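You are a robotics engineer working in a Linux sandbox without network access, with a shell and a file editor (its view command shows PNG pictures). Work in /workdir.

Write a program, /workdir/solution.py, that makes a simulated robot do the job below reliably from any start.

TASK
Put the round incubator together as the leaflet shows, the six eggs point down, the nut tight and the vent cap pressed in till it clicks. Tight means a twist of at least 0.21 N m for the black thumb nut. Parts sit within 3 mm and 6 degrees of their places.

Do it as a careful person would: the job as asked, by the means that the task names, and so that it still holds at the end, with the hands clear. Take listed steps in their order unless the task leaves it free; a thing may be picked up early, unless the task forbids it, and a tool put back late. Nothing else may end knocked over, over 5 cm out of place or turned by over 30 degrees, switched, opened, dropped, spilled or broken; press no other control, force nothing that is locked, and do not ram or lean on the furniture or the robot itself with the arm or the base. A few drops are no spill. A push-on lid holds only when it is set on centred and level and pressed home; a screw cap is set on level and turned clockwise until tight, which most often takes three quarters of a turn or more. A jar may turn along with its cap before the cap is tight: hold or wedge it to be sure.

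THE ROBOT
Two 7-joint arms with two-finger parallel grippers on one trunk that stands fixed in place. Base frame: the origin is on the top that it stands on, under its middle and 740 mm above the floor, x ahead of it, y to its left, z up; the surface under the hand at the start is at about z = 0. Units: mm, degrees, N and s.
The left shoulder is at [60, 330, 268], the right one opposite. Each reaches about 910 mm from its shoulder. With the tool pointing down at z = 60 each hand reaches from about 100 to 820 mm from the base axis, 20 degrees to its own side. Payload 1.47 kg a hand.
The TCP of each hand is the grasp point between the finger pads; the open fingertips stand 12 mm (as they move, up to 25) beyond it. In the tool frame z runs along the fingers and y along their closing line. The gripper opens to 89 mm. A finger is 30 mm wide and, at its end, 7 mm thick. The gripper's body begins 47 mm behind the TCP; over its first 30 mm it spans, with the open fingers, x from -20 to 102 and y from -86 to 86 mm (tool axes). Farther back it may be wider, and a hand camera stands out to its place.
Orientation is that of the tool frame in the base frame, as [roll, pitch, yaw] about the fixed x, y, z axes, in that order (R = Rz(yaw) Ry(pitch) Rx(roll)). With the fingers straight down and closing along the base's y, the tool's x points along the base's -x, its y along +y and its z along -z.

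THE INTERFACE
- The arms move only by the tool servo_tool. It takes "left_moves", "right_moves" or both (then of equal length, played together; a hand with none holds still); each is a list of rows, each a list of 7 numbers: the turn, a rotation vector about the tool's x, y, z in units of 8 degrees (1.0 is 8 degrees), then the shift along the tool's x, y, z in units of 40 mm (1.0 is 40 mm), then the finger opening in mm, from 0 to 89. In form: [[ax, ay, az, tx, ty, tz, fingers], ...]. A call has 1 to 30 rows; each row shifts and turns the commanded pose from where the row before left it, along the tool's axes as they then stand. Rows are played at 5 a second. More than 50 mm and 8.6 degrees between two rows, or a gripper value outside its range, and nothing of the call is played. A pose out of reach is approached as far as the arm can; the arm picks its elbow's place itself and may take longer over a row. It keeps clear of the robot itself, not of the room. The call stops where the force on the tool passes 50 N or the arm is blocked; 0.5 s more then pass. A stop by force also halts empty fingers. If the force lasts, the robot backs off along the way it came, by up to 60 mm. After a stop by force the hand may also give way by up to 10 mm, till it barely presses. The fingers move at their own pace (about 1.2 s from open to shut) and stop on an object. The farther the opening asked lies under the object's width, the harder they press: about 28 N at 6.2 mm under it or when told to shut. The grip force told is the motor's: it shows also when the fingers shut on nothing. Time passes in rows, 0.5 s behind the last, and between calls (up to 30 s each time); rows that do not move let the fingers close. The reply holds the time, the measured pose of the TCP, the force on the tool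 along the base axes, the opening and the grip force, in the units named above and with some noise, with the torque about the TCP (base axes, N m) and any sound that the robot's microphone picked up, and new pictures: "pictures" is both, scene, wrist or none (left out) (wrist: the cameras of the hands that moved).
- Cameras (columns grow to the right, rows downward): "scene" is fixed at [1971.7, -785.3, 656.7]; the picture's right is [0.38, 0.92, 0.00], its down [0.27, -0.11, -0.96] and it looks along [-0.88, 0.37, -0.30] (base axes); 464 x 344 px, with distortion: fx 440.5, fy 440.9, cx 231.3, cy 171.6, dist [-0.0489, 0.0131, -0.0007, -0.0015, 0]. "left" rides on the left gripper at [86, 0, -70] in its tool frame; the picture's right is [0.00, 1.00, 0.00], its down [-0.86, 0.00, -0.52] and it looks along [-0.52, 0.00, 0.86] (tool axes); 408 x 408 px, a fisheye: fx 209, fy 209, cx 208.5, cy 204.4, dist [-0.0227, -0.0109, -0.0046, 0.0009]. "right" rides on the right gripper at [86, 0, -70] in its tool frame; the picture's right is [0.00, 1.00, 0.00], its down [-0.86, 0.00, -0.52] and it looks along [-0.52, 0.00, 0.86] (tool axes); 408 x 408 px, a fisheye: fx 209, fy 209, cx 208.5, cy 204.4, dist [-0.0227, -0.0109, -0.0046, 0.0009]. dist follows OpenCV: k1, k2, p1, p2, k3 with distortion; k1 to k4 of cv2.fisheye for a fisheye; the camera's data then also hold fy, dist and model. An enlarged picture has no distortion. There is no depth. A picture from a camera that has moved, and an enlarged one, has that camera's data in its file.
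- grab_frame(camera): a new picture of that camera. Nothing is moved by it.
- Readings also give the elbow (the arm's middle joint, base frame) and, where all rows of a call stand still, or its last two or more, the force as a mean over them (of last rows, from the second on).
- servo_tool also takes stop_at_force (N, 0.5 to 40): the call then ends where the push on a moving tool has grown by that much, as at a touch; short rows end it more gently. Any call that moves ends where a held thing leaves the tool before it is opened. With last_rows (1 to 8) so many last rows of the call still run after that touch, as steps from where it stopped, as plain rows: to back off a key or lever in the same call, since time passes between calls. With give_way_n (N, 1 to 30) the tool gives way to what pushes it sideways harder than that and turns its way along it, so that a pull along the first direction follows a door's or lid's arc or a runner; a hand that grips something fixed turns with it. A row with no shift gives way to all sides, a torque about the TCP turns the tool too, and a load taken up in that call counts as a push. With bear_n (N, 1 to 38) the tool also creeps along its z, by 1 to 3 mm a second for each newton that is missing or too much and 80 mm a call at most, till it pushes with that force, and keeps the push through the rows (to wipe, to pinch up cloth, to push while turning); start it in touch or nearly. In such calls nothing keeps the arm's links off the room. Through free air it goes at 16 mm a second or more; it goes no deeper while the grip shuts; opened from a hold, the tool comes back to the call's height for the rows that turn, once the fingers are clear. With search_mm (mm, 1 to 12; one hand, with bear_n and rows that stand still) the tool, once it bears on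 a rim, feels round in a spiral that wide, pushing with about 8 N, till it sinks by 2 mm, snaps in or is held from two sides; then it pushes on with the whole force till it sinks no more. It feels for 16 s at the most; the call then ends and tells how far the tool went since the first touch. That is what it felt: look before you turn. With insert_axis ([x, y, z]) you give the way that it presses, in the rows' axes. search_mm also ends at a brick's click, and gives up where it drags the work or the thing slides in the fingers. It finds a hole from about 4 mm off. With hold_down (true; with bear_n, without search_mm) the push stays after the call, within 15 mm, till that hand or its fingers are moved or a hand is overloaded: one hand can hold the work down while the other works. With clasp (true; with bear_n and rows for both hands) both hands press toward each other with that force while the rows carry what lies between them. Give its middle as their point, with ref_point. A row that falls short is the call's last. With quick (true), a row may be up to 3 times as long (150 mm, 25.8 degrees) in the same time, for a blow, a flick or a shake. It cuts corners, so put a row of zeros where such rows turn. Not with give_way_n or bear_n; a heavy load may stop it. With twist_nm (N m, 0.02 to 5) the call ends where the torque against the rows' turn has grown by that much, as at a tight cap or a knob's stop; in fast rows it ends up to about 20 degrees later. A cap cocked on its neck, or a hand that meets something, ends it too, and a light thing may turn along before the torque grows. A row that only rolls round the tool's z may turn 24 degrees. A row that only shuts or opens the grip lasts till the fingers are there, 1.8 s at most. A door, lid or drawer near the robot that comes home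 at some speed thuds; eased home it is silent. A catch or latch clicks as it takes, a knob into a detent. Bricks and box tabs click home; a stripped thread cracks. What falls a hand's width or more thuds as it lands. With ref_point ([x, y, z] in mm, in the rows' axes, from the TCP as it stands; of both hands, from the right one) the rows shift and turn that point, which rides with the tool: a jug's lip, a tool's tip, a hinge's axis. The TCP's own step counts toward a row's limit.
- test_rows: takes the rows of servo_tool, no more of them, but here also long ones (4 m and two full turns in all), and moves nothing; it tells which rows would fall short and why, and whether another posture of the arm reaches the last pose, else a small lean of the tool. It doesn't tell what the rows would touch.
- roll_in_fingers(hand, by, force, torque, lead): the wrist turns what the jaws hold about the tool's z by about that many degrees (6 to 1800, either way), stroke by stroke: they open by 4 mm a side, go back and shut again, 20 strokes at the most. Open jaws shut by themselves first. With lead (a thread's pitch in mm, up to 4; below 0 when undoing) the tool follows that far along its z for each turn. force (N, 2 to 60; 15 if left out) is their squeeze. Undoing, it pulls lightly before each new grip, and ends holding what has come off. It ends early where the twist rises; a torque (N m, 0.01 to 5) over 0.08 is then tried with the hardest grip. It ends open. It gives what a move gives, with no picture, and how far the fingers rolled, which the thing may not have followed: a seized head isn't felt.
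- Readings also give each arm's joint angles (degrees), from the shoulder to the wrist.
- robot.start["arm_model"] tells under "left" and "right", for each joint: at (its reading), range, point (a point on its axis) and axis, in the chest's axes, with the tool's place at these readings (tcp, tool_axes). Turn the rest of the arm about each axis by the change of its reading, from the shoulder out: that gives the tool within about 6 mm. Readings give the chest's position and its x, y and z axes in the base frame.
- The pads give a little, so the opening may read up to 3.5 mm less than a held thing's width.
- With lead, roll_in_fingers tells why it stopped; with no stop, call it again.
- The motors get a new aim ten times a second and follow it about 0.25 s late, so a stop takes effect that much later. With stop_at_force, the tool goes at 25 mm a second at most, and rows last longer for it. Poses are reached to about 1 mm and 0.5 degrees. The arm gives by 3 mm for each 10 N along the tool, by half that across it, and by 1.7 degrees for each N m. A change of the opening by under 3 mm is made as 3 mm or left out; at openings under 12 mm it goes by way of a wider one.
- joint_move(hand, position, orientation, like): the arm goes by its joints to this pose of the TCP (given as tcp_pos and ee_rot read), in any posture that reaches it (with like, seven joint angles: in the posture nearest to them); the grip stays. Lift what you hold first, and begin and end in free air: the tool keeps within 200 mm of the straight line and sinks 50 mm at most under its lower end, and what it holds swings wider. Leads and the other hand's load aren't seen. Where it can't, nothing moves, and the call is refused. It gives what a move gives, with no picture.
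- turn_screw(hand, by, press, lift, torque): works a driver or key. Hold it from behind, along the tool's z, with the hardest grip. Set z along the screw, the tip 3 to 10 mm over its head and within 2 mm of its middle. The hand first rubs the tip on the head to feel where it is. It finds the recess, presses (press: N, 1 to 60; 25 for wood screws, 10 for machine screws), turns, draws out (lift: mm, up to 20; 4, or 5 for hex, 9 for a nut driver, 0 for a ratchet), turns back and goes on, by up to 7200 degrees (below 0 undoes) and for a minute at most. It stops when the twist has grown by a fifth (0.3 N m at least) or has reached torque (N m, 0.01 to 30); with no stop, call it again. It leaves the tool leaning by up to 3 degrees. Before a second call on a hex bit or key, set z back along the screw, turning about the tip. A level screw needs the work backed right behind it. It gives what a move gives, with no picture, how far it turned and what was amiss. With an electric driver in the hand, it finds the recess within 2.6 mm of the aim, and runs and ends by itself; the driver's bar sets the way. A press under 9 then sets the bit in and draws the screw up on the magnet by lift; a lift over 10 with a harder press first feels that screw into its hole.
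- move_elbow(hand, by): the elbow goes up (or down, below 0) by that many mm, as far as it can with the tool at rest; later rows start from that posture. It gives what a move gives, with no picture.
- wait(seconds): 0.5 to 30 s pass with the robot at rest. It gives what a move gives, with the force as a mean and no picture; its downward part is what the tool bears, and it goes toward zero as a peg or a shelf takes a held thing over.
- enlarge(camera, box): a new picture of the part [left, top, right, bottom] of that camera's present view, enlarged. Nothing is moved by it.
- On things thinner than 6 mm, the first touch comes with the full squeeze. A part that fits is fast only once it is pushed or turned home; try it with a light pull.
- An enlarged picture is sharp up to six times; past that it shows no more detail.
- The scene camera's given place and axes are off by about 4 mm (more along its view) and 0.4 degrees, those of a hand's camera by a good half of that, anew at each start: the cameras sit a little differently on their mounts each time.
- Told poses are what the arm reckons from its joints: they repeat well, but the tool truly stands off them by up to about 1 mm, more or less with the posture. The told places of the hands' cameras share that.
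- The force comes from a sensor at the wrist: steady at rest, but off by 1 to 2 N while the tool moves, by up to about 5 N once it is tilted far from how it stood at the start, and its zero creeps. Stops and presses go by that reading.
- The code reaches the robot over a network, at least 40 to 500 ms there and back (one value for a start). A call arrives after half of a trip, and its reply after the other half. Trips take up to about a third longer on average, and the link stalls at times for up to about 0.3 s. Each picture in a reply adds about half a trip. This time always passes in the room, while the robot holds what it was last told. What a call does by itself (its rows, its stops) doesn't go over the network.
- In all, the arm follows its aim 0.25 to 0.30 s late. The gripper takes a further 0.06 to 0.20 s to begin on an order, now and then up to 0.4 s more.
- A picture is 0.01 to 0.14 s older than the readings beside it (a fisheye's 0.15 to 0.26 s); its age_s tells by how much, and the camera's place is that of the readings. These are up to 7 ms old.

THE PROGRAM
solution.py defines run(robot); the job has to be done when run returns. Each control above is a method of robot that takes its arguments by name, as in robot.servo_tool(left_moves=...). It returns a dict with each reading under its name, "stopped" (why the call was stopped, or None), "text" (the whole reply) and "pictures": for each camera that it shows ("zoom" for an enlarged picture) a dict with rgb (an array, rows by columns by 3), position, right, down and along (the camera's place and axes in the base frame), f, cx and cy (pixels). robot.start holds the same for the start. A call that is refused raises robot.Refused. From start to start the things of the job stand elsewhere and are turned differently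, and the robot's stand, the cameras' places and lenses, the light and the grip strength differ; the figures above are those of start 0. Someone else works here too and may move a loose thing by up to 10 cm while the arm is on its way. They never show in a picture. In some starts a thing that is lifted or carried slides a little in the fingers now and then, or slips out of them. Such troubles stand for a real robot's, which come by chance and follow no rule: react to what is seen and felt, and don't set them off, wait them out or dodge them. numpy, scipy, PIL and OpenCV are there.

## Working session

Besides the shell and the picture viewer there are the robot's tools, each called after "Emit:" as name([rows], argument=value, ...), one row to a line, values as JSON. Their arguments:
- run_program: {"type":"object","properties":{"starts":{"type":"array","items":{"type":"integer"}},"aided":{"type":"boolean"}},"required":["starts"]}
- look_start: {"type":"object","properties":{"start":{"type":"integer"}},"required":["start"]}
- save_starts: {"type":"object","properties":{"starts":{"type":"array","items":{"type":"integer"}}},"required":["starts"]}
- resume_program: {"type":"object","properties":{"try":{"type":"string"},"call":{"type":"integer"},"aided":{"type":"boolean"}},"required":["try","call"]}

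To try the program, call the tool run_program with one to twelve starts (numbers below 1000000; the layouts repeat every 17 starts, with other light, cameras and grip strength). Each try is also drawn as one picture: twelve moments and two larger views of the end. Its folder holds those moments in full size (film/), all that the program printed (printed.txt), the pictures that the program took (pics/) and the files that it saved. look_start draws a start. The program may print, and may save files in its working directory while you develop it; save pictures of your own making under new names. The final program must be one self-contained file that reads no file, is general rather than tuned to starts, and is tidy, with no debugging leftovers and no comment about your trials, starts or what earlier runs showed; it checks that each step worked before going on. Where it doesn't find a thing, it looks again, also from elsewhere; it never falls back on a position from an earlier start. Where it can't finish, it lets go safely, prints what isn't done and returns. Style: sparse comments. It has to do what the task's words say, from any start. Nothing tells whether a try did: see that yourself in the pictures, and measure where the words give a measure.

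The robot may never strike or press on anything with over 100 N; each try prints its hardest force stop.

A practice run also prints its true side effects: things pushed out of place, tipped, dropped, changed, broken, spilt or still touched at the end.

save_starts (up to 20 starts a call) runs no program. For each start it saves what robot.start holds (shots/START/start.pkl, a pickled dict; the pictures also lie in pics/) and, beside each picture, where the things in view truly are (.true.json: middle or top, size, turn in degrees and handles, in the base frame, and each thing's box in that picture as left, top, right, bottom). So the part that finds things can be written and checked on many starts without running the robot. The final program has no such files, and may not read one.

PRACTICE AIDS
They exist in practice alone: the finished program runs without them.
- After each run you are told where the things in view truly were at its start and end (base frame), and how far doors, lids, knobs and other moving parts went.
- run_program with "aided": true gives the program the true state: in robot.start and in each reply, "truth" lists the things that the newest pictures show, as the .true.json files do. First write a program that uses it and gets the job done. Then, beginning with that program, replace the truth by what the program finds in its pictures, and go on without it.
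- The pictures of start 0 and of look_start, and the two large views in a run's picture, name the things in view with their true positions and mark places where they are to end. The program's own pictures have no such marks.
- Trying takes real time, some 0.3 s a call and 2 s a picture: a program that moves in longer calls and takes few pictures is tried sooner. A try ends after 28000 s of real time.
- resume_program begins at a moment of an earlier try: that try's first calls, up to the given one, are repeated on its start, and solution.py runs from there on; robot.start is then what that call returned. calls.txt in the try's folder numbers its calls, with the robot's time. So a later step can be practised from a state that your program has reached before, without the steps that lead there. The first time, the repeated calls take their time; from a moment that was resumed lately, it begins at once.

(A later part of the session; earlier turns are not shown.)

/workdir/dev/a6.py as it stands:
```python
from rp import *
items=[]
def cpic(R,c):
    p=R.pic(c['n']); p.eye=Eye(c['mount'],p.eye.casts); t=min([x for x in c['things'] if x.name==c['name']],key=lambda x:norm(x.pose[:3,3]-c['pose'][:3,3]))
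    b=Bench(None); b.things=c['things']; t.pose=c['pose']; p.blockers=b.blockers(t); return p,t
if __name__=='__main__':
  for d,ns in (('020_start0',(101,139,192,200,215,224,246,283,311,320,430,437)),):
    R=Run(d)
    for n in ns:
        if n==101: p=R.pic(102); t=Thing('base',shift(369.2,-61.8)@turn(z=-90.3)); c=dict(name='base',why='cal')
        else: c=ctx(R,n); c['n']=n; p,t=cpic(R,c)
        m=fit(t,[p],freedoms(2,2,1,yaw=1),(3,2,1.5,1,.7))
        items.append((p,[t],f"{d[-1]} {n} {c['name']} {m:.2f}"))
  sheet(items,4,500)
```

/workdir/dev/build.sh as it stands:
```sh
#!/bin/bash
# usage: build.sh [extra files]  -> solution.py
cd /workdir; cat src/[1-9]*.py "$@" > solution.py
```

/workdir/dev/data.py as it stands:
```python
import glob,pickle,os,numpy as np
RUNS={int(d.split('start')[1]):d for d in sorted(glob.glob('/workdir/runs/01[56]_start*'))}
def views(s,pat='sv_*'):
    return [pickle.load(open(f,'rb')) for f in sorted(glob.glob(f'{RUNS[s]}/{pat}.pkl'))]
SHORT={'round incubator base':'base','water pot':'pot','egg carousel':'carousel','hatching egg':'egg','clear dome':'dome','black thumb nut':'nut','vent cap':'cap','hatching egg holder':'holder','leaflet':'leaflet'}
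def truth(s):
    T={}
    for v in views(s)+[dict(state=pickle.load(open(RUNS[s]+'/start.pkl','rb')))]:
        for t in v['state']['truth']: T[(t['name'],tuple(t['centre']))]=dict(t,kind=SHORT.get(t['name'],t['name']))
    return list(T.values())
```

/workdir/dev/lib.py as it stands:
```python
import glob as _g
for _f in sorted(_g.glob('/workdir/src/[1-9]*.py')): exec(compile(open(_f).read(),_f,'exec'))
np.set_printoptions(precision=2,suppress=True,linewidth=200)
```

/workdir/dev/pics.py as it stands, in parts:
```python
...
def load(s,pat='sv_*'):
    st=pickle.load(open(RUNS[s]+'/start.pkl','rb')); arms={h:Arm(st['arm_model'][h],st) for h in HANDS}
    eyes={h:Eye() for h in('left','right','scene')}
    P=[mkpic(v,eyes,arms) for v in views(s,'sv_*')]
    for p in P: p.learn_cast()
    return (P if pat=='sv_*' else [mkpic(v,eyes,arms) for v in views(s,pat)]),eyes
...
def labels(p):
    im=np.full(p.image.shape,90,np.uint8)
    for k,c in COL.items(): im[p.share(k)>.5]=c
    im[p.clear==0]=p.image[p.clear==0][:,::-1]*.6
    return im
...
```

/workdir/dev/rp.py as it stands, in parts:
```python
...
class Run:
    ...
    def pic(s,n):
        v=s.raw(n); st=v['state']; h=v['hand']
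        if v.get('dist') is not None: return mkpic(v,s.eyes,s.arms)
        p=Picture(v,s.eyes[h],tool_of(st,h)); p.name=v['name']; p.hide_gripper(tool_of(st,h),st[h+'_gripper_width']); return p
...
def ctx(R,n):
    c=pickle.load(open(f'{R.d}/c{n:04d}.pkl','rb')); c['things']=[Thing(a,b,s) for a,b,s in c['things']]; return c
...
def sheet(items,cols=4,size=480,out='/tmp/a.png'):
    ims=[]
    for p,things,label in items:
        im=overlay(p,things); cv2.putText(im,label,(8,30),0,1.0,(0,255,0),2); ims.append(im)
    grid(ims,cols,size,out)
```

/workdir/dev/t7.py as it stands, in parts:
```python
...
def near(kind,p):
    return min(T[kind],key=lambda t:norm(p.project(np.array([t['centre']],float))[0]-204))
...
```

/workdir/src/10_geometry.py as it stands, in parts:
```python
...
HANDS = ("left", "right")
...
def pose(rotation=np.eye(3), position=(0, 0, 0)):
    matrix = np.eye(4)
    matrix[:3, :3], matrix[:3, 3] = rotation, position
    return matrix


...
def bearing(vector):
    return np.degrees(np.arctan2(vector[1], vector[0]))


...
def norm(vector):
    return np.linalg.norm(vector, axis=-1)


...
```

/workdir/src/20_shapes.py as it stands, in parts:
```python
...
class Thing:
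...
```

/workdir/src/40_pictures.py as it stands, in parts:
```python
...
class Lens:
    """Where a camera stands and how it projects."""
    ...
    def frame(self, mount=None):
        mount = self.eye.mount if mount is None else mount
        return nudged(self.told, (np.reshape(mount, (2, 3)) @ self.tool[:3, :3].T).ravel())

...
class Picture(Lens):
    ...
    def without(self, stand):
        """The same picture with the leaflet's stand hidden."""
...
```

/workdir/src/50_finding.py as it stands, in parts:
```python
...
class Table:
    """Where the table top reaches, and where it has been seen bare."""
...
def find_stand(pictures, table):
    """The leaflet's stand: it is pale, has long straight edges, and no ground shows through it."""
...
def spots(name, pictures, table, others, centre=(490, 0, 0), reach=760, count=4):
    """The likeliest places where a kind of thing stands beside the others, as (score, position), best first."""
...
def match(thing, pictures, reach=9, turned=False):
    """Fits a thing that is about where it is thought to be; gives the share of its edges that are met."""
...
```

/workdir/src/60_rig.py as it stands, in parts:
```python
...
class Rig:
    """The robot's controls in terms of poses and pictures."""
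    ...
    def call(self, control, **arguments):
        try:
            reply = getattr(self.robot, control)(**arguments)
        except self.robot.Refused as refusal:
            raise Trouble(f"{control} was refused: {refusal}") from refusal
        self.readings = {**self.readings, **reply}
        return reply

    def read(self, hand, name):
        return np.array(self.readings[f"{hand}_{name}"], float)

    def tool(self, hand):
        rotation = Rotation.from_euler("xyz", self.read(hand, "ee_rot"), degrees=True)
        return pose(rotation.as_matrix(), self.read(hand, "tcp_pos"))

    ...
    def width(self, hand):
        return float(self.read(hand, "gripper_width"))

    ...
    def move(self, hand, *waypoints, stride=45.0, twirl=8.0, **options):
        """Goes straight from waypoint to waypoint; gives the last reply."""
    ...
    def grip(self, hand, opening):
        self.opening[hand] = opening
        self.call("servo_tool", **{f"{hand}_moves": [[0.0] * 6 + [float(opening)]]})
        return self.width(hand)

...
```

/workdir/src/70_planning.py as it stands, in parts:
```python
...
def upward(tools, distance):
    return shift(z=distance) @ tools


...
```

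```bash
cd /workdir && cat dev/e11.py; cat dev/pics.py; grep -n "left the tool" -B6 -A8 runs/023_start0/log.txt | cut -c1-200 | head -80
```

```text
import pickle as _pk, re
np.set_printoptions(precision=1, suppress=True, linewidth=220, legacy='1.25')
def run(robot):
    st=_pk.load(open('/workdir/runs/020_start2/start.pkl','rb'))
    robot.start={**st,**robot.start,'pictures':st['pictures']}
    rig=Rig(robot); rig.lenses={h:Lens(st['pictures'][h],rig.eyes[h],pose(Rotation.from_euler('xyz',st[h+'_ee_rot'],degrees=True).as_matrix(),st[h+'_tcp_pos'])) for h in HANDS}
    h='right'
    def show(tag): print(tag,rig.width(h),rig.read(h,'grip_force'),rig.read(h,'wrist_force'),rig.tool(h)[:3,3],[t['centre'] for t in rig.readings['truth'] if 'carou' in t['name']])
    show('start')
    rig.opening[h]=39
    p=rig.zoom(h,np.array([560,280,20.]),45); cv2.imwrite('a.png',p.data['rgb'][...,::-1]); show('z'); print(rig.tool(h))
    rig.move(h,upward(rig.tool(h),20),stride=5); p=rig.zoom(h,np.array([560,280,20.]),45); cv2.imwrite('b.png',p.data['rgb'][...,::-1]); show('up')
    rig.move(h,upward(rig.tool(h),20),stride=5); p=rig.zoom(h,np.array([560,280,40.]),45); cv2.imwrite('c.png',p.data['rgb'][...,::-1]); show('up')
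from lib import *
from data import *
def tool_of(st,h): return pose(Rotation.from_euler('xyz',st[h+'_ee_rot'],degrees=True).as_matrix(),st[h+'_tcp_pos'])
def mkpic(v,eyes,arms):
    st=v['state']; h=v['hand']
    p=Picture(v,eyes[h],np.eye(4) if h=='scene' else tool_of(st,h)); p.name=v['name']
    for g in HANDS:
        p.hide_gripper(tool_of(st,g),st[g+'_gripper_width'])
        p.hide_balls(arms[g].link_balls(np.array(st[g+'_joint angles']))[0 if g!=h else 5:])
        for x,y,_,r,b,t,_ in arms[g].column: p.hide(np.vstack([polar(r,np.arange(0,360,30),z)+(x,y,0) for z in(b,t)]))
    for x,y,_,r,b,t,_ in MAST: p.hide(np.vstack([polar(r,np.arange(0,360,30),z)+(x,y,0) for z in(b,t)]))
    return p
def load(s,pat='sv_*'):
    st=pickle.load(open(RUNS[s]+'/start.pkl','rb')); arms={h:Arm(st['arm_model'][h],st) for h in HANDS}
    eyes={h:Eye() for h in('left','right','scene')}
    P=[mkpic(v,eyes,arms) for v in views(s,'sv_*')]
    for p in P: p.learn_cast()
    return (P if pat=='sv_*' else [mkpic(v,eyes,arms) for v in views(s,pat)]),eyes
COL=dict(wood=(30,70,120),pale=(220,220,220),black=(255,0,255),blue=(255,80,0),teal=(120,140,0),orange=(0,150,255),red=(0,0,255),egg=(255,255,0))
def labels(p):
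    im=np.full(p.image.shape,90,np.uint8)
    for k,c in COL.items(): im[p.share(k)>.5]=c
    im[p.clear==0]=p.image[p.clear==0][:,::-1]*.6
    return im
def grid(ims,cols,size,out):
    ims=[cv2.resize(i,(size,size),interpolation=cv2.INTER_AREA) for i in ims]
    while len(ims)%cols: ims.append(ims[0]*0)
    cv2.imwrite(out,np.vstack([np.hstack(ims[i:i+cols]) for i in range(0,len(ims),cols)]))
def overlay(p,things,k=2):
    im=cv2.resize(p.data['rgb'][...,::-1],None,fx=k,fy=k,interpolation=cv2.INTER_CUBIC)
    for t in things:
        for u in p.project(apply(t.pose,marks_of(t,p)[:,:3])):
            u=(u+.5)*k-.5
            if abs(u).max()<3000: cv2.circle(im,(int(u[0]*16),int(u[1]*16)),24,(255,0,255),-1,cv2.LINE_AA,4)
    return im
218- 742.8 #413   lower [ 0.35 -0.02 -1.12] [-0.1 -0.2  0.8]
219- 745.6 #416   measure egg [0.93 0.93] [239.6 -99.8  -0.5] tilt 1.4 yaw 30.0 moved [-0.74  0.17 -0.49]
220- 745.6 #416 PLAN egg right [ 240.3 -100.     0. ] tilt 0.0 yaw 30.0 lean 0 heading 45 -> [363.1 -45.4  45.6] tilt 0.0 yaw 30.3 final
221- 747.7 #419   examine egg 0.91 [239.8 -99.2  -0.9] tilt 0.0 yaw 30.0 moved [-0.53  0.85 -0.93]
222- 752.4 #422   measure egg [0.94 0.94] [239.8 -99.7  -1. ] tilt 0.0 yaw 30.0 moved [-0.04 -0.5  -0.11]
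223- 754.2 #423   take True 40.3 18.5
224: 756.5 #424     servo_tool {} stopped: stopped in row 9 (right hand): the held thing left the tool heard: None
225- 756.5 #424       truth hatching egg [344.0, -99.0, 77.0] tilt 95 yaw 60.0
226: 756.5 #424 !! mount the right hand did not get through: stopped in row 9 (right hand): the held thing left the tool; the commanded pose is now the measured one
227- 757.9 #425       truth hatching egg [343.0, -84.0, 74.0] tilt 79 yaw -121.0
228- 760.1 #428   examine egg 0.37 [ 338.7 -103.7    0. ] tilt 0.0 yaw 0.0 moved [ 1.59 -2.02  0.03]
229- 807.7 #467 stock [('base', [421.0, -45.0], 0), ('carousel', [421.0, -45.0], 0), ('pot', [376.0, -19.0], 0), ('pot', [421.0, -97.0], 0), ('pot', [466.0, -19.0], 0), ('nut', [421.0, -45.0], 0), ('s
230- 807.7 #467   find_again egg [361.7 -46.   89.5] tilt 0.3 yaw 30.4
231- 807.7 #467 PLAN egg right [ 517.9 -272.7   -0.9] tilt 0.0 yaw 0.0 lean 0 heading 0 -> [392.4 -95.5  45.6] tilt 0.0 yaw 30.3 final
232- 816.2 #471   examine egg 0.95 [ 518.1 -274.5   -0.5] tilt 0.0 yaw 0.0 moved [ 0.24 -1.79  0.37]
233- 821.1 #474   measure egg [0.93 0.93] [ 517.6 -274.4   -0.9] tilt 0.0 yaw 0.0 moved [-0.49  0.13 -0.42]
234- 823.4 #475   take True 41.2 17.6
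--
541-1467.1 #989   lower [-0.03 -0.24 -1.26] [0.4 0.1 1. ]
542-1469.7 #992   measure egg [0.93 0.93] [ 299.1 -198.7   -0.4] tilt 1.5 yaw 30.0 moved [-0.92  1.54 -0.42]
543-1469.7 #992 PLAN egg right [ 300.  -200.2    0. ] tilt 0.0 yaw 30.0 lean 0 heading 30 -> [392.4 -95.5  45.6] tilt 0.0 yaw 30.3 final
544-1471.7 #995   examine egg 0.94 [ 299.7 -198.8   -0.6] tilt 0.0 yaw 30.0 moved [-0.23  1.44 -0.62]
545-1476.4 #998   measure egg [0.95 0.95] [ 299.4 -199.    -1.1] tilt 0.0 yaw 30.0 moved [-0.36 -0.18 -0.49]
546-1478.3 #999   take True 40.3 18.1
547:1480.4 #1000     servo_tool {} stopped: stopped in row 8 (right hand): the held thing left the tool heard: crash
548-1480.4 #1000       truth hatching egg [2103.0, -7903.0, -60713.0] tilt 9 yaw -136.0
549:1480.4 #1000 !! mount the right hand did not get through: stopped in row 8 (right hand): the held thing left the tool; the commanded pose is now the measured one
550-1484.1 #1004   examine egg 0.33 [ 353.7 -139.7   -0.1] tilt 0.0 yaw 0.0 moved [ 2.12 -6.88 -0.11]
551-1484.1 #1005   examine egg 0.4 [335.3 -94.3  -0. ] tilt 0.0 yaw 0.0 moved [ 1.86 -1.57  0.  ]
552-1484.1 #1006   examine egg 0.24 [ 387.4 -177.9   18.2] tilt 84.0 yaw 52.5 moved [14.71  0.2  18.2 ]
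553-1484.1 #1008   examine egg 0.37 [ 349.7 -158.6   18.2] tilt 84.0 yaw 41.9 moved [ 13.29 -17.58  18.21]
554-1534.8 #1046 stock [('base', [421.0, -45.0], 0), ('carousel', [421.0, -45.0], 0), ('pot', [376.0, -19.0], 0), ('pot', [421.0, -97.0], 0), ('pot', [466.0, -19.0], 0), ('nut', [421.0, -45.0], 0), ('
555-1534.8 #1046   find_again egg [ 375.9 -112.4   86.8] tilt 0.1 yaw 31.2
556-1534.8 #1046 PLAN egg right [ 425.4 -218.3   -0.7] tilt 0.0 yaw 0.0 lean 0 heading 15 -> [392.4 -95.5  45.6] tilt 0.0 yaw 15.3 final
557-1545.6 #1050   examine egg 0.93 [ 425.5 -220.2   -0.9] tilt 0.0 yaw 0.0 moved [ 0.17 -1.96 -0.18]
```

```bash
cd /workdir && cat > dev/x.py <<'EOF'

import pickle as _pk, re
np.set_printoptions(precision=1, suppress=True, linewidth=220, legacy='1.25')
def resumed(robot, run):
    st=_pk.load(open(f'/workdir/runs/{run}/start.pkl','rb'))
    robot.start={**st,**robot.start,'pictures':st['pictures']}
    rig=Rig(robot); rig.lenses={h:Lens(st['pictures'][h],rig.eyes[h],pose(Rotation.from_euler('xyz',st[h+'_ee_rot'],degrees=True).as_matrix(),st[h+'_tcp_pos'])) for h in HANDS}
    return rig
EOF
cat > dev/e12.py <<'EOF'
def run(robot):
    rig=resumed(robot,'023_start5'); h='left'
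    def show(tag): print(tag,rig.width(h),rig.read(h,'grip_force'))
    show('start')
    for o in (39,60,38,60,37,60,36,60,35,60,33,60,0):
        rig.grip(h,o); 
        if o<50:
            show(o); rig.call('wait',seconds=1.0); show('   later')
    rig.call('wait',seconds=10.0); show('   later')
    rig.grip(h,55); rig.move(h,upward(rig.tool(h),60)); rig.frame(h); print([t for t in rig.readings['truth'] if 'egg' in t['name']][:2])
EOF
dev/build.sh dev/x.py dev/e12.py; sed -n 283,289p runs/023_start5/calls.txt | cut -c1-200; sed -n 196,204p runs/023_start0/calls.txt | cut -c1-200
```

```text
283 622.4 s enlarge
284 623.9 s servo_tool
285 627.0 s servo_tool
286 627.4 s enlarge
287 633.6 s servo_tool
288 635.6 s servo_tool
289 637.2 s servo_tool
196 467.1 s servo_tool
197 468.3 s servo_tool
198 468.5 s enlarge
199 470.1 s servo_tool
200 473.1 s servo_tool
201 473.4 s enlarge
202 475.6 s servo_tool
203 480.4 s servo_tool
204 480.7 s enlarge
```

Emit:
resume_program(try="023_start5", call=286, aided=true)

```text
start 5: the program ran to its end; ended at 678 s after 24 calls; force stops 0; side effects: none; picture: runs/024_start5/film.png
truly, at the start (base frame, mm): round incubator base middle [480.0, 53.0, 46.0], turned -180.0 degrees; water pot middle [357.0, 218.0, 13.0], turned -73.0 degrees; water pot middle [572.0, 261.0, 13.0], turned -156.0 degrees; water pot middle [746.0, 133.0, 13.0], turned 8.0 degrees; egg carousel middle [823.0, -28.0, 17.0], turned -67.0 degrees; hatching egg middle [459.0, -96.0, 27.0], turned 11.0 degrees; hatching egg middle [475.0, 278.0, 27.0], turned -92.0 degrees; hatching egg middle [224.0, 338.0, 27.0], turned 115.0 degrees; hatching egg middle [306.0, 129.0, 31.0], turned -179.0 degrees; hatching egg middle [131.0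, 141.0, 27.0], turned 84.0 degrees; hatching egg middle [403.0, 292.0, 27.0], turned 27.0 degrees; clear dome middle [250.0, -95.0, 48.0], turned 172.0 degrees; black thumb nut middle [848.0, 125.0, 9.0], turned 61.0 degrees; vent cap middle [647.0, 156.0, 13.0], turned 19.0 degrees; leaflet middle [590.0, -253.0, 133.0], turned 180.0 degrees; hatching egg holder middle [240.0, 95.0, 13.0], turned -179.0 degrees
truly, at the end (base frame, mm): round incubator base middle [480.0, 53.0, 46.0], turned 180.0 degrees; egg carousel middle [480.0, 45.0, 59.0], turned -59.0 degrees; hatching egg middle [459.0, -96.0, 27.0], turned 11.0 degrees; hatching egg middle [474.0, 277.0, 27.0], turned -93.0 degrees; hatching egg middle [224.0, 338.0, 27.0], turned 115.0 degrees; hatching egg middle [306.0, 129.0, 31.0], turned -179.0 degrees; hatching egg middle [131.0, 141.0, 27.0], turned 84.0 degrees; hatching egg middle [403.0, 292.0, 27.0], turned 27.0 degrees; clear dome middle [250.0, -95.0, 48.0], turned 172.0 degrees; black thumb nut middle [480.0, 45.0, 85.0], turned -16.0 degrees; vent cap middle [647.0, 156.0, 13.0], turned 19.0 degrees; hatching egg holder middle [240.0, 95.0, 13.0], turned -179.0 degrees; leaflet middle [590.0, -253.0, 133.0], turned 180.0 degrees
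start 60.0 0.1
39 41.5 4.3
   later 41.5 4.6
38 41.5 6.0
   later 41.5 6.3
37 41.5 20.1
   later 41.5 20.0
36 41.5 20.4
   later 41.5 20.1
35 41.5 20.5
   later 41.5 20.6
33 41.5 17.0
   later 41.5 16.7
0 41.5 21.3
   later 41.5 20.6
   later 41.5 20.7
[{'name': 'egg carousel', 'centre': [480.0, 45.0, 59.0], 'size': [170.0, 167.0, 34.0], 'yaw': -59.0, 'tilt': 0, 'foot_top_z': [42.0, 76.0]}, {'name': 'hatching egg', 'centre': [459.0, -96.0, 27.0], 'size': [42.0, 42.0, 55.0], 'yaw': 11.0, 'tilt': 0, 'foot_top_z': [0.0, 55.0]}]
```

```bash
cd /workdir && sed -i "s/023_start5'); h='left'/023_start0'); h='right'/" dev/e12.py && dev/build.sh dev/x.py dev/e12.py
```

```text
(no output)
```

Emit:
resume_program(try="023_start0", call=201, aided=true)

```text
start 0: the program ran to its end; ended at 523 s after 24 calls; force stops 0; side effects: none; picture: runs/025_start0/film.png
truly, at the start (base frame, mm): round incubator base middle [420.0, -53.0, 46.0], turned 0.0 degrees; water pot middle [429.0, 99.0, 13.0], turned -82.0 degrees; water pot middle [416.0, -295.0, 13.0], turned 166.0 degrees; water pot middle [52.0, 111.0, 13.0], turned 13.0 degrees; egg carousel middle [181.0, -25.0, 17.0], turned -7.0 degrees; hatching egg middle [589.0, -67.0, 31.0], turned 0.0 degrees; hatching egg middle [672.0, -195.0, 27.0], turned 57.0 degrees; hatching egg middle [517.0, -274.0, 27.0], turned -169.0 degrees; hatching egg middle [802.0, -112.0, 27.0], turned -90.0 degrees; hatching egg middle [692.0, -321.0, 27.0], turned 13.0 degrees; hatching egg middle [425.0, -220.0, 27.0], turned -91.0 degrees; clear dome middle [634.0, 80.0, 48.0], turned -1.0 degrees; black thumb nut middle [328.0, -311.0, 9.0], turned 57.0 degrees; vent cap middle [48.0, -239.0, 13.0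], turned 148.0 degrees; hatching egg holder middle [655.0, -100.0, 13.0], turned 0.0 degrees; leaflet middle [423.0, 314.0, 133.0], turned 0.0 degrees
truly, at the end (base frame, mm): round incubator base middle [420.0, -53.0, 46.0], turned -4.0 degrees; water pot middle [377.0, -17.0, 27.0], turned -71.0 degrees; water pot middle [467.0, -22.0, 27.0], turned -169.0 degrees; egg carousel middle [421.0, -45.0, 59.0], turned -64.0 degrees; hatching egg middle [589.0, -67.0, 31.0], turned 0.0 degrees; hatching egg middle [672.0, -195.0, 27.0], turned 57.0 degrees; hatching egg middle [517.0, -274.0, 27.0], turned -169.0 degrees; hatching egg middle [802.0, -113.0, 27.0], turned -90.0 degrees; hatching egg middle [692.0, -321.0, 27.0], turned 13.0 degrees; hatching egg middle [425.0, -220.0, 27.0], turned -91.0 degrees; clear dome middle [634.0, 80.0, 48.0], turned -1.0 degrees; black thumb nut middle [420.0, -45.0, 85.0], turned 58.0 degrees; vent cap middle [48.0, -239.0, 13.0], turned 148.0 degrees; hatching egg holder middle [655.0, -100.0, 13.0], turned 0.0 degrees; leaflet middle [423.0, 314.0, 133.0], turned 0.0 degrees
start 60.1 0.1
39 40.3 15.3
   later 40.3 15.4
38 40.3 16.3
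   later 40.3 15.6
37 40.3 18.0
   later 40.3 18.2
36 40.3 15.7
   later 40.3 15.6
35 40.3 17.1
   later 40.3 17.0
33 40.3 27.6
   later 40.3 27.5
0 40.3 26.6
   later 40.3 26.7
   later 40.3 26.8
[{'name': 'egg carousel', 'centre': [421.0, -45.0, 59.0], 'size': [170.0, 167.0, 34.0], 'yaw': -64.0, 'tilt': 0, 'foot_top_z': [42.0, 76.0]}, {'name': 'hatching egg', 'centre': [589.0, -67.0, 31.0], 'size': [42.0, 42.0, 55.0], 'yaw': 0.0, 'tilt': 0, 'foot_top_z': [4.0, 59.0]}]
```

```bash
cd /workdir && cat > dev/e13.py <<'EOF'
def run(robot):
    rig=resumed(robot,'023_start0'); h='right'; rig.opening[h]=36
    rig.move(h,upward(rig.tool(h),HEIGHT),stride=10)
    rig.opening[h]=60
    r=rig.call('servo_tool',right_moves=[[0.]*6+[60.]]); print(r.get('heard'), r['stopped'])
    for i in range(6):
        r=rig.call('wait',seconds=1.0); rig.frame(h); print(r.get('heard'),[(t['centre'],t['tilt']) for t in rig.readings['truth'] if 'egg' in t['name'] and t['centre'][0]>720])
HEIGHT=62
EOF
dev/build.sh dev/x.py dev/e13.py
```

```text
(no output)
```

Emit:
resume_program(try="023_start0", call=227, aided=true)

```text
start 0: the program ran to its end; ended at 522 s after 14 calls; force stops 0; side effects: ri hatch3 broken; picture: runs/026_start0/film.png
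truly, at the start (base frame, mm): round incubator base middle [420.0, -53.0, 46.0], turned 0.0 degrees; water pot middle [429.0, 99.0, 13.0], turned -82.0 degrees; water pot middle [416.0, -295.0, 13.0], turned 166.0 degrees; water pot middle [52.0, 111.0, 13.0], turned 13.0 degrees; egg carousel middle [181.0, -25.0, 17.0], turned -7.0 degrees; hatching egg middle [589.0, -67.0, 31.0], turned 0.0 degrees; hatching egg middle [672.0, -195.0, 27.0], turned 57.0 degrees; hatching egg middle [517.0, -274.0, 27.0], turned -169.0 degrees; hatching egg middle [802.0, -112.0, 27.0], turned -90.0 degrees; hatching egg middle [692.0, -321.0, 27.0], turned 13.0 degrees; hatching egg middle [425.0, -220.0, 27.0], turned -91.0 degrees; clear dome middle [634.0, 80.0, 48.0], turned -1.0 degrees; black thumb nut middle [328.0, -311.0, 9.0], turned 57.0 degrees; vent cap middle [48.0, -239.0, 13.0], turned 148.0 degrees; hatching egg holder middle [655.0, -100.0, 13.0], turned 0.0 degrees; leaflet middle [423.0, 314.0, 133.0], turned 0.0 degrees
truly, at the end (base frame, mm): round incubator base middle [420.0, -53.0, 46.0], turned -4.0 degrees; egg carousel middle [421.0, -45.0, 59.0], turned -64.0 degrees; hatching egg middle [589.0, -67.0, 31.0], turned 0.0 degrees; hatching egg middle [672.0, -195.0, 27.0], turned 57.0 degrees; hatching egg middle [517.0, -274.0, 27.0], turned -169.0 degrees; hatching egg middle [2095.0, -8906.0, -60714.0], turned -88.0 degrees; hatching egg middle [692.0, -321.0, 27.0], turned 13.0 degrees; hatching egg middle [425.0, -220.0, 27.0], turned -91.0 degrees; clear dome middle [621.0, 167.0, 48.0], turned -11.0 degrees; black thumb nut middle [420.0, -45.0, 85.0], turned 58.0 degrees; vent cap middle [48.0, -239.0, 13.0], turned 148.0 degrees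; hatching egg holder middle [655.0, -100.0, 13.0], turned 0.0 degrees; leaflet middle [418.0, 338.0, 133.0], turned 6.0 degrees
None None
None [([2095.0, -8906.0, -60714.0], 16)]
None [([2095.0, -8906.0, -60714.0], 16)]
None [([2095.0, -8906.0, -60714.0], 16)]
None [([2095.0, -8906.0, -60714.0], 16)]
None [([2095.0, -8906.0, -60714.0], 16)]
None [([2095.0, -8906.0, -60714.0], 16)]
```

```bash
cd /workdir && awk '$2>="#192" && $2<="#246" && length($2)==4' runs/023_start0/log.txt | cut -c1-220; cat runs/023_start0/printed.txt | head -20
```

```text
 460.6 #192   tighten True
 460.6 #192 PLAN egg right [ 803.  -110.4   -0.1] tilt 0.0 yaw 0.0 lean 24 heading 15 -> [392.4 -95.5  45.6] tilt 0.0 yaw 15.3 final
 468.3 #198   examine egg 0.96 [ 803.3 -112.6   -0.4] tilt 0.0 yaw 0.0 moved [ 0.26 -2.19 -0.25]
 473.1 #201   measure egg [0.95 0.95] [ 803.2 -112.7   -0.8] tilt 0.0 yaw 0.0 moved [-0.07 -0.13 -0.49]
 475.6 #202   take True 40.3 15.4
 480.4 #203       truth hatching egg [392.0, -96.0, 115.0] tilt 3 yaw -75.0
 480.4 #204   hold [0.91] [ 0.55  0.95 -0.65 -0.    0.21  0.  ] width 40.3
 480.4 #205   measure FAILED carousel [0.21 0.36]
 480.4 #207 !! find_again the base was not found again
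 480.4 #207   ONWARD [240.  20.   0.] tilt 0.0 yaw 45.0 relay
 485.3 #208       truth hatching egg [237.0, 19.0, 62.0] tilt 3 yaw -45.0
 485.3 #209   hold [0.89] [-0.23  0.15 -0.44 -0.    0.11  0.  ] width 40.3
 485.3 #209   ONWARD [240.  20.   0.] tilt 0.0 yaw 45.0 relay
 488.2 #211   hold [0.91] [-0.36 -0.1   0.11 -0.    0.02  0.  ] width 40.3
 492.4 #213       truth hatching egg [239.0, 20.0, 34.0] tilt 3 yaw -45.0
 497.8 #217     servo_tool {'stop_at_force': 3} stopped: stopped in row 5 (right hand): touch heard: None
 497.8 #217       truth hatching egg [239.0, 20.0, 28.0] tilt 2 yaw -45.0
 497.8 #217   lower [ 0.66 -0.6  -0.68] [0.2 0.  0.1]
 499.0 #218       truth hatching egg [239.0, 21.0, 27.0] tilt 0 yaw -45.0
 501.0 #220   measure egg [0.96 0.96] [239.4  20.3  -0.2] tilt 1.3 yaw 45.0 moved [-1.3   0.9  -0.25]
 501.0 #220 PLAN egg right [240.7  19.4   0. ] tilt 0.0 yaw 45.0 lean 0 heading 60 -> [363.1 -45.4  45.6] tilt 0.0 yaw 30.3 final
 503.5 #223   examine egg 0.92 [239.8  20.7  -0.7] tilt 0.0 yaw 45.0 moved [-0.9   1.27 -0.71]
 508.4 #226   measure egg [0.94 0.94] [239.5  20.5  -1.3] tilt 0.0 yaw 45.0 moved [-0.23 -0.16 -0.54]
 510.6 #227   take True 40.3 18.1
 513.3 #228       truth hatching egg [362.0, -46.0, 115.0] tilt 2 yaw -60.0
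 513.3 #229   hold [0.78] [-0.5   0.24 -0.11  0.    0.05 -0.  ] width 40.3
 513.3 #230   measure FAILED carousel [0.26 0.29]
 513.3 #232 !! find_again the base was not found again
 513.3 #232   ONWARD [ 240. -100.    0.] tilt 0.0 yaw 30.0 relay
 517.6 #233       truth hatching egg [239.0, -100.0, 65.0] tilt 3 yaw -60.0
 517.6 #234   hold [0.78] [ 0.29  0.5   0.22  0.   -0.01 -0.  ] width 40.3
 517.6 #234   ONWARD [ 240. -100.    0.] tilt 0.0 yaw 30.0 relay
 520.5 #235       truth hatching egg [240.0, -99.0, 60.0] tilt 2 yaw -60.0
 520.5 #236   hold [0.79] [-0.34 -0.21 -0.3  -0.    0.05 -0.  ] width 40.3
 524.4 #238       truth hatching egg [240.0, -100.0, 35.0] tilt 3 yaw -60.0
 529.7 #242     servo_tool {'stop_at_force': 3} stopped: stopped in row 5 (right hand): touch heard: None
 529.7 #242       truth hatching egg [239.0, -99.0, 28.0] tilt 2 yaw -60.0
 529.7 #242   lower [-0.71  0.09 -0.97] [ 0.6 -0.7  0.3]
 531.2 #243       truth hatching egg [238.0, -98.0, 27.0] tilt 0 yaw -60.0
 532.6 #245   measure egg [0.92 0.92] [238.4 -98.9  -0.5] tilt 1.3 yaw 30.0 moved [-0.94  0.99 -0.53]
 532.6 #245 PLAN egg right [239.3 -99.9   0. ] tilt 0.0 yaw 30.0 lean 0 heading 45 -> [363.1 -45.4  45.6] tilt 0.0 yaw 30.3 final
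[0.   0.31 0.33 0.34 0.44 0.38]
the base was not found again
the base was not found again
the base was not found again
the base was not found again
the base was not found again
the base was not found again
the base was not found again
the base was not found again
the base was not found again
the right hand did not get through: stopped in row 9 (right hand): the held thing left the tool; the commanded pose is now the measured one
the base was not found again
the base was not found again
the base was not found again
the base was not found again
the base was not found again
the base was not found again
the base was not found again
the base was not found again
the base was not found again
```

```bash
cd /workdir && grep -nE "truth (clear dome|leaflet)" runs/023_start0/log.txt | cut -c1-200; grep -n "PLAN\|stopped" runs/023_start0/log.txt | head -30 | cut -c1-200; cat runs/026_start0/calls.txt | tail -20
```

```text
5: 100.0 #69 PLAN pot left [429.6 100.7   1.1] tilt 0.0 yaw 0.0 lean 0 heading -60 -> [374.5 -17.9  13.6] tilt 0.0 yaw 15.0 final
13: 133.3 #86     servo_tool {'stop_at_force': 5} stopped: stopped in row 7 (left hand): touch heard: None
17: 136.1 #89 PLAN pot left [ 55.7 111.1  -0.8] tilt 0.0 yaw 0.0 lean 12 heading -45 -> [419.2 -95.9  14.1] tilt 0.0 yaw -29.9 final
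25: 168.2 #107     servo_tool {'stop_at_force': 5} stopped: stopped in row 7 (left hand): touch heard: None
29: 170.8 #110 PLAN pot right [ 418.1 -289.9   -2. ] tilt 0.0 yaw 0.0 lean 0 heading 15 -> [464.4 -18.2  14. ] tilt 0.0 yaw 15.0 final
32: 181.8 #116 PLAN pot right [ 416.8 -295.1   -0.3] tilt 0.0 yaw 0.0 lean 0 heading 0 -> [464.4 -18.2  14. ] tilt 0.0 yaw 30.0 final
40: 207.2 #132     servo_tool {'stop_at_force': 5} stopped: stopped in row 7 (right hand): touch heard: None
44: 210.1 #135 PLAN carousel right [181.7 -23.1  -1.1] tilt 0.0 yaw -6.6 lean 0 heading 83 -> [420.1 -45.5  41.8] tilt 0.0 yaw -60.0 final
46: 222.8 #142     servo_tool {'stop_at_force': 5} stopped: stopped in row 12 (right hand): touch heard: None
53: 240.7 #153     servo_tool {'stop_at_force': 5} stopped: stopped in row 13 (right hand): touch heard: None
57: 243.8 #156 PLAN nut right [ 329.  -309.6   -1.5] tilt 0.0 yaw 0.0 lean 0 heading 0 -> [421.  -45.   81.7] tilt 0.0 yaw 30.3 final
65: 271.9 #174     servo_tool {'stop_at_force': 5} stopped: stopped in row 7 (right hand): touch heard: None
71: 447.2 #184     roll_in_fingers {'hand': 'right', 'by': 720, 'force': 20, 'torque': 0.28, 'lead': 1.0} stopped: the twist at the wrist rose to the torque asked for heard: None
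76: 460.6 #192 PLAN egg right [ 803.  -110.4   -0.1] tilt 0.0 yaw 0.0 lean 24 heading 15 -> [392.4 -95.5  45.6] tilt 0.0 yaw 15.3 final
90: 497.8 #217     servo_tool {'stop_at_force': 3} stopped: stopped in row 5 (right hand): touch heard: None
95: 501.0 #220 PLAN egg right [240.7  19.4   0. ] tilt 0.0 yaw 45.0 lean 0 heading 60 -> [363.1 -45.4  45.6] tilt 0.0 yaw 30.3 final
110: 529.7 #242     servo_tool {'stop_at_force': 3} stopped: stopped in row 5 (right hand): touch heard: None
115: 532.6 #245 PLAN egg right [239.3 -99.9   0. ] tilt 0.0 yaw 30.0 lean 0 heading 45 -> [363.1 -45.4  45.6] tilt 0.0 yaw 30.3 final
128: 558.8 #265     servo_tool {'stop_at_force': 3} stopped: stopped in row 5 (right hand): touch heard: None
131: 561.6 #268 PLAN egg right [240.  -99.9   0. ] tilt 0.0 yaw 30.0 lean 0 heading 45 -> [363.1 -45.4  45.6] tilt 0.0 yaw 30.3 final
146: 590.6 #290     servo_tool {'stop_at_force': 3} stopped: stopped in row 5 (right hand): touch heard: None
150: 593.5 #293 PLAN egg right [239.5 -99.9   0. ] tilt 0.0 yaw 30.0 lean 0 heading 45 -> [363.1 -45.4  45.6] tilt 0.0 yaw 30.3 final
161: 621.4 #315     servo_tool {'stop_at_force': 3} stopped: stopped in row 5 (right hand): touch heard: None
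164: 624.0 #318 PLAN egg right [239.4 -99.7   0. ] tilt 0.0 yaw 30.0 lean 0 heading 45 -> [363.1 -45.4  45.6] tilt 0.0 yaw 30.3 final
175: 652.2 #340     servo_tool {'stop_at_force': 3} stopped: stopped in row 5 (right hand): touch heard: None
178: 655.4 #343 PLAN egg right [ 240.5 -100.2    0. ] tilt 0.0 yaw 30.0 lean 0 heading 45 -> [363.1 -45.4  45.6] tilt 0.0 yaw 30.3 final
189: 683.3 #365     servo_tool {'stop_at_force': 3} stopped: stopped in row 5 (right hand): touch heard: None
192: 685.9 #368 PLAN egg right [240.1 -98.9   0. ] tilt 0.0 yaw 30.0 lean 0 heading 45 -> [363.1 -45.4  45.6] tilt 0.0 yaw 30.3 final
203: 714.2 #390     servo_tool {'stop_at_force': 3} stopped: stopped in row 5 (right hand): touch heard: None
206: 716.8 #393 PLAN egg right [ 239.9 -101.1    0. ] tilt 0.0 yaw 30.0 lean 0 heading 45 -> [363.1 -45.4  45.6] tilt 0.0 yaw 30.3 final
222 498.2 s servo_tool
223 498.4 s enlarge
224 499.8 s servo_tool
225 503.0 s servo_tool
226 503.3 s enlarge
227 504.9 s servo_tool
228 507.3 s servo_tool
229 508.9 s servo_tool
230 510.7 s wait
231 511.0 s grab_frame
232 512.9 s wait
233 513.2 s grab_frame
234 515.1 s wait
235 515.4 s grab_frame
236 517.4 s wait
237 517.6 s grab_frame
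238 519.6 s wait
239 519.8 s grab_frame
240 521.8 s wait
241 522.1 s grab_frame
```

View /workdir/runs/026_start0/film.png

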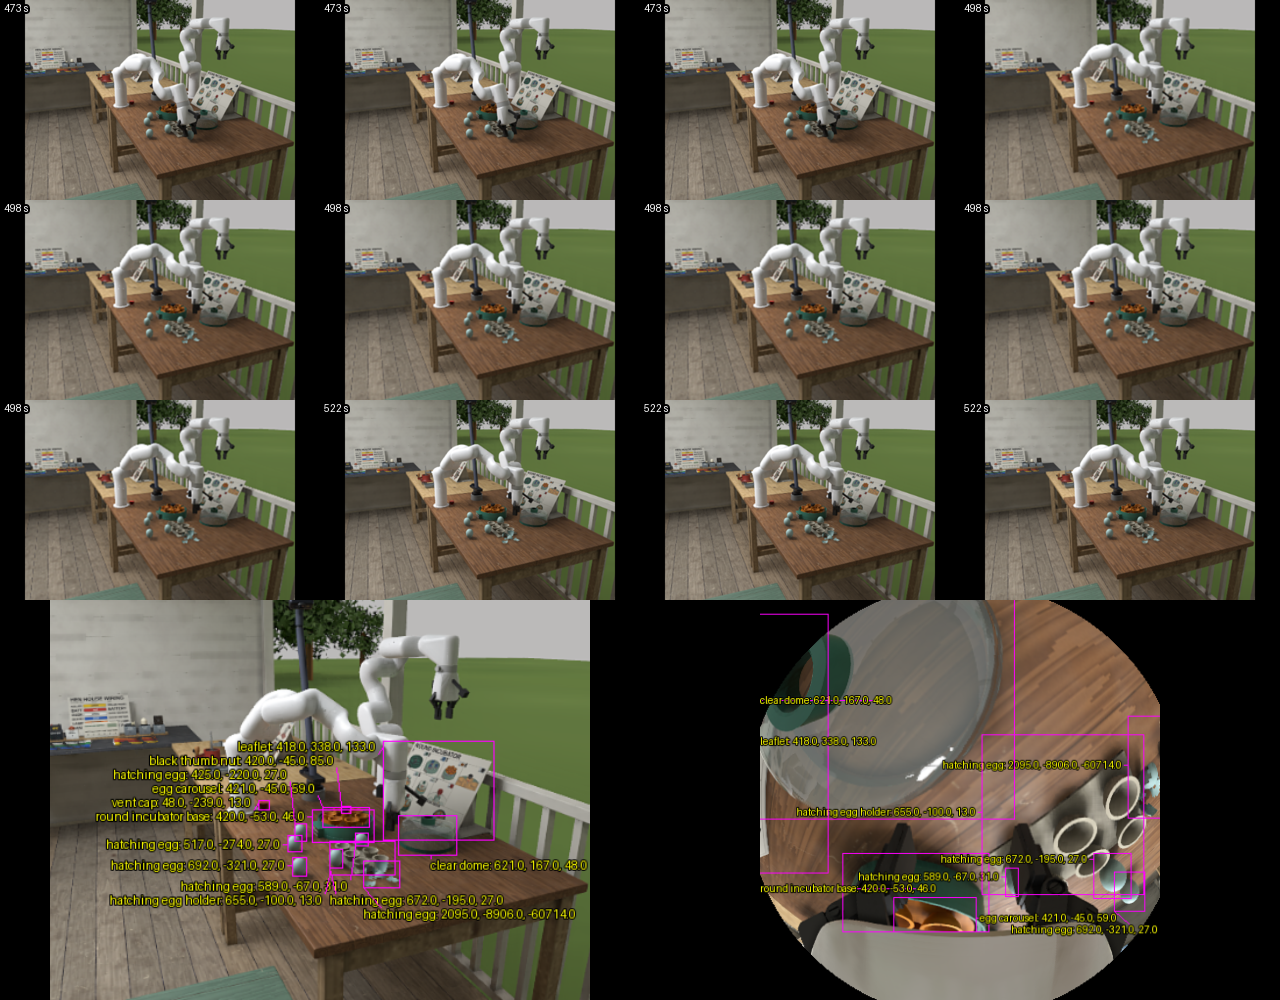

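```bash
cd /workdir && cat > dev/e13.py <<'EOF'
def run(robot):
    rig=resumed(robot,'023_start7'); h='left'; rig.grip(h,35)
    print(rig.width(h),rig.read(h,'grip_force'))
    print(rig.move(h,upward(rig.tool(h),HEIGHT),stride=10)['stopped'])
    rig.frame(h); near=lambda: [(t['centre'],t['tilt']) for t in rig.readings['truth'] if t['name']=='hatching egg' and (norm(np.array(t['centre'])-(340,220,27))<110 or t['centre'][2]<-100)]
    print(near())
    rig.opening[h]=60
    r=rig.call('servo_tool',left_moves=[[0.]*6+[60.]]); print(r.get('heard'), r['stopped'])
    for i in range(5):
        r=rig.call('wait',seconds=1.0); rig.frame(h); print(r.get('heard'),near())
HEIGHT=62
EOF
dev/build.sh dev/x.py dev/e13.py; grep -c "left the tool" runs/023_start7/log.txt
```

```text
0
```

Emit:
resume_program(try="023_start7", call=225, aided=true)

```text
start 7: the program ran to its end; ended at 540 s after 14 calls; force stops 0; side effects: ri hatch0 broken; picture: runs/027_start7/film.png
truly, at the start (base frame, mm): round incubator base middle [380.0, 53.0, 46.0], turned -180.0 degrees; water pot middle [760.0, 37.0, 13.0], turned 32.0 degrees; water pot middle [414.0, 212.0, 13.0], turned -80.0 degrees; water pot middle [553.0, 299.0, 13.0], turned -170.0 degrees; egg carousel middle [614.0, 30.0, 17.0], turned 175.0 degrees; hatching egg middle [339.0, 223.0, 27.0], turned -148.0 degrees; hatching egg middle [145.0, 67.0, 31.0], turned -180.0 degrees; hatching egg middle [442.0, -123.0, 27.0], turned 70.0 degrees; hatching egg middle [499.0, 212.0, 27.0], turned -81.0 degrees; hatching egg middle [226.0, 244.0, 27.0], turned -68.0 degrees; hatching egg middle [62.0, 184.0, 27.0], turned 136.0 degrees; clear dome middle [166.0, -86.0, 48.0], turned 178.0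 degrees; black thumb nut middle [741.0, 206.0, 9.0], turned -134.0 degrees; vent cap middle [846.0, 8.0, 13.0], turned -7.0 degrees; leaflet middle [400.0, -331.0, 133.0], turned 180.0 degrees; hatching egg holder middle [145.0, 100.0, 13.0], turned -180.0 degrees
truly, at the end (base frame, mm): round incubator base middle [380.0, 54.0, 46.0], turned 179.0 degrees; egg carousel middle [380.0, 46.0, 59.0], turned 179.0 degrees; hatching egg middle [-1304.0, 5892.0, -60714.0], turned -154.0 degrees; hatching egg middle [145.0, 67.0, 31.0], turned -180.0 degrees; hatching egg middle [442.0, -123.0, 27.0], turned 70.0 degrees; hatching egg middle [499.0, 212.0, 27.0], turned -81.0 degrees; hatching egg middle [226.0, 244.0, 27.0], turned -68.0 degrees; hatching egg middle [62.0, 184.0, 27.0], turned 136.0 degrees; clear dome middle [166.0, -86.0, 48.0], turned 178.0 degrees; black thumb nut middle [380.0, 46.0, 85.0], turned -170.0 degrees; vent cap middle [846.0, 8.0, 13.0], turned -7.0 degrees; hatching egg holder middle [145.0, 100.0, 13.0], turned -180.0 degrees; leaflet middle [400.0, -331.0, 133.0], turned 180.0 degrees
40.3 19.5
None
[([339.0, 222.0, 89.0], 2)]
crash None
None [([-1304.0, 5892.0, -60714.0], 17)]
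None [([-1304.0, 5892.0, -60714.0], 17)]
None [([-1304.0, 5892.0, -60714.0], 17)]
None [([-1304.0, 5892.0, -60714.0], 17)]
None [([-1304.0, 5892.0, -60714.0], 17)]
```

```bash
cd /workdir && sed -i 's/^HEIGHT=62/HEIGHT=44/' dev/e13.py && dev/build.sh dev/x.py dev/e13.py
```

```text
(no output)
```

Emit:
resume_program(try="023_start7", call=225, aided=true)

```text
start 7: the program ran to its end; ended at 540 s after 14 calls; force stops 0; side effects: none; picture: runs/028_start7/film.png
truly, at the start (base frame, mm): round incubator base middle [380.0, 53.0, 46.0], turned -180.0 degrees; water pot middle [760.0, 37.0, 13.0], turned 32.0 degrees; water pot middle [414.0, 212.0, 13.0], turned -80.0 degrees; water pot middle [553.0, 299.0, 13.0], turned -170.0 degrees; egg carousel middle [614.0, 30.0, 17.0], turned 175.0 degrees; hatching egg middle [339.0, 223.0, 27.0], turned -148.0 degrees; hatching egg middle [145.0, 67.0, 31.0], turned -180.0 degrees; hatching egg middle [442.0, -123.0, 27.0], turned 70.0 degrees; hatching egg middle [499.0, 212.0, 27.0], turned -81.0 degrees; hatching egg middle [226.0, 244.0, 27.0], turned -68.0 degrees; hatching egg middle [62.0, 184.0, 27.0], turned 136.0 degrees; clear dome middle [166.0, -86.0, 48.0], turned 178.0 degrees; black thumb nut middle [741.0, 206.0, 9.0], turned -134.0 degrees; vent cap middle [846.0, 8.0, 13.0], turned -7.0 degrees; leaflet middle [400.0, -331.0, 133.0], turned 180.0 degrees; hatching egg holder middle [145.0, 100.0, 13.0], turned -180.0 degrees
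truly, at the end (base frame, mm): round incubator base middle [380.0, 54.0, 46.0], turned 179.0 degrees; egg carousel middle [380.0, 46.0, 59.0], turned 179.0 degrees; hatching egg middle [329.0, 187.0, 21.0], turned 158.0 degrees; hatching egg middle [145.0, 67.0, 31.0], turned -180.0 degrees; hatching egg middle [442.0, -123.0, 27.0], turned 70.0 degrees; hatching egg middle [499.0, 212.0, 27.0], turned -81.0 degrees; hatching egg middle [226.0, 244.0, 27.0], turned -68.0 degrees; hatching egg middle [62.0, 184.0, 27.0], turned 136.0 degrees; clear dome middle [166.0, -86.0, 48.0], turned 178.0 degrees; black thumb nut middle [380.0, 46.0, 85.0], turned -170.0 degrees; vent cap middle [846.0, 8.0, 13.0], turned -7.0 degrees; hatching egg holder middle [145.0, 100.0, 13.0], turned -180.0 degrees; leaflet middle [400.0, -331.0, 133.0], turned 180.0 degrees
40.3 19.5
None
[([338.0, 222.0, 72.0], 2)]
None None
None [([329.0, 187.0, 21.0], 98)]
None [([329.0, 187.0, 21.0], 98)]
None [([329.0, 187.0, 21.0], 98)]
None [([329.0, 187.0, 21.0], 98)]
None [([329.0, 187.0, 21.0], 98)]
```

```bash
cd /workdir && cat dev/lib.py; cat > dev/f1.py <<'EOF'
from a6 import *
R=Run('023_start0'); c=ctx(R,205)
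P=[R.pic(n) for n in R.nums[:12]]; table=Table(P); stand=find_stand(P,table)
car=[t for t in c['things'] if t.name=='carousel'][0]
others=[t for t in c['things'] if t.seat is None]
items=[]
for n in (206,207):
    v=R.pic(n).without(stand)
    for score,place in spots('carousel',[v],table,others,(*car.pose[:2,3],42),190,3):
        t=Thing('carousel',pose(car.pose[:3,:3],place)); print(n,score,place,match(t,[v],turned=True),t.pose[:3,3],bearing(t.pose[:,0]))
    items.append((v,[car],str(n)))
    cv2.imwrite(f'/tmp/l{n}.png',labels(v))
sheet(items,2,700)
EOF
cd dev; python f1.py
```

```text
import glob as _g
for _f in sorted(_g.glob('/workdir/src/[1-9]*.py')): exec(compile(open(_f).read(),_f,'exec'))
np.set_printoptions(precision=2,suppress=True,linewidth=200)
206 0.4633291959762573 [447.08 -19.08  42.  ] 0.19952738277315277 [438.74 -25.64  42.23] -39.14195174390565
206 2.399400288203505e-16 [ 235.08 -215.08   42.  ] 0.0 [ 255.76 -203.4    42.  ] -53.666362085799335
206 -0.24108800292015076 [311.08 -47.08  42.  ] 0.17833229174103019 [312.08 -49.9   42.1 ] -50.97401695325046
207 0.10333555936813354 [435.08   4.92  42.  ] 0.3482113624030937 [422.38 -15.13  42.13] -37.65417298959217
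207 -0.4760719835758209 [ 331.08 -235.08   42.  ] 0.36592020540388 [ 331.26 -203.77   41.86] -66.36832625465466
207 -0.5867426991462708 [ 491.08 -127.08   42.  ] 0.34249196661008036 [ 465.63 -101.51   42.07] -43.89936129594028
```

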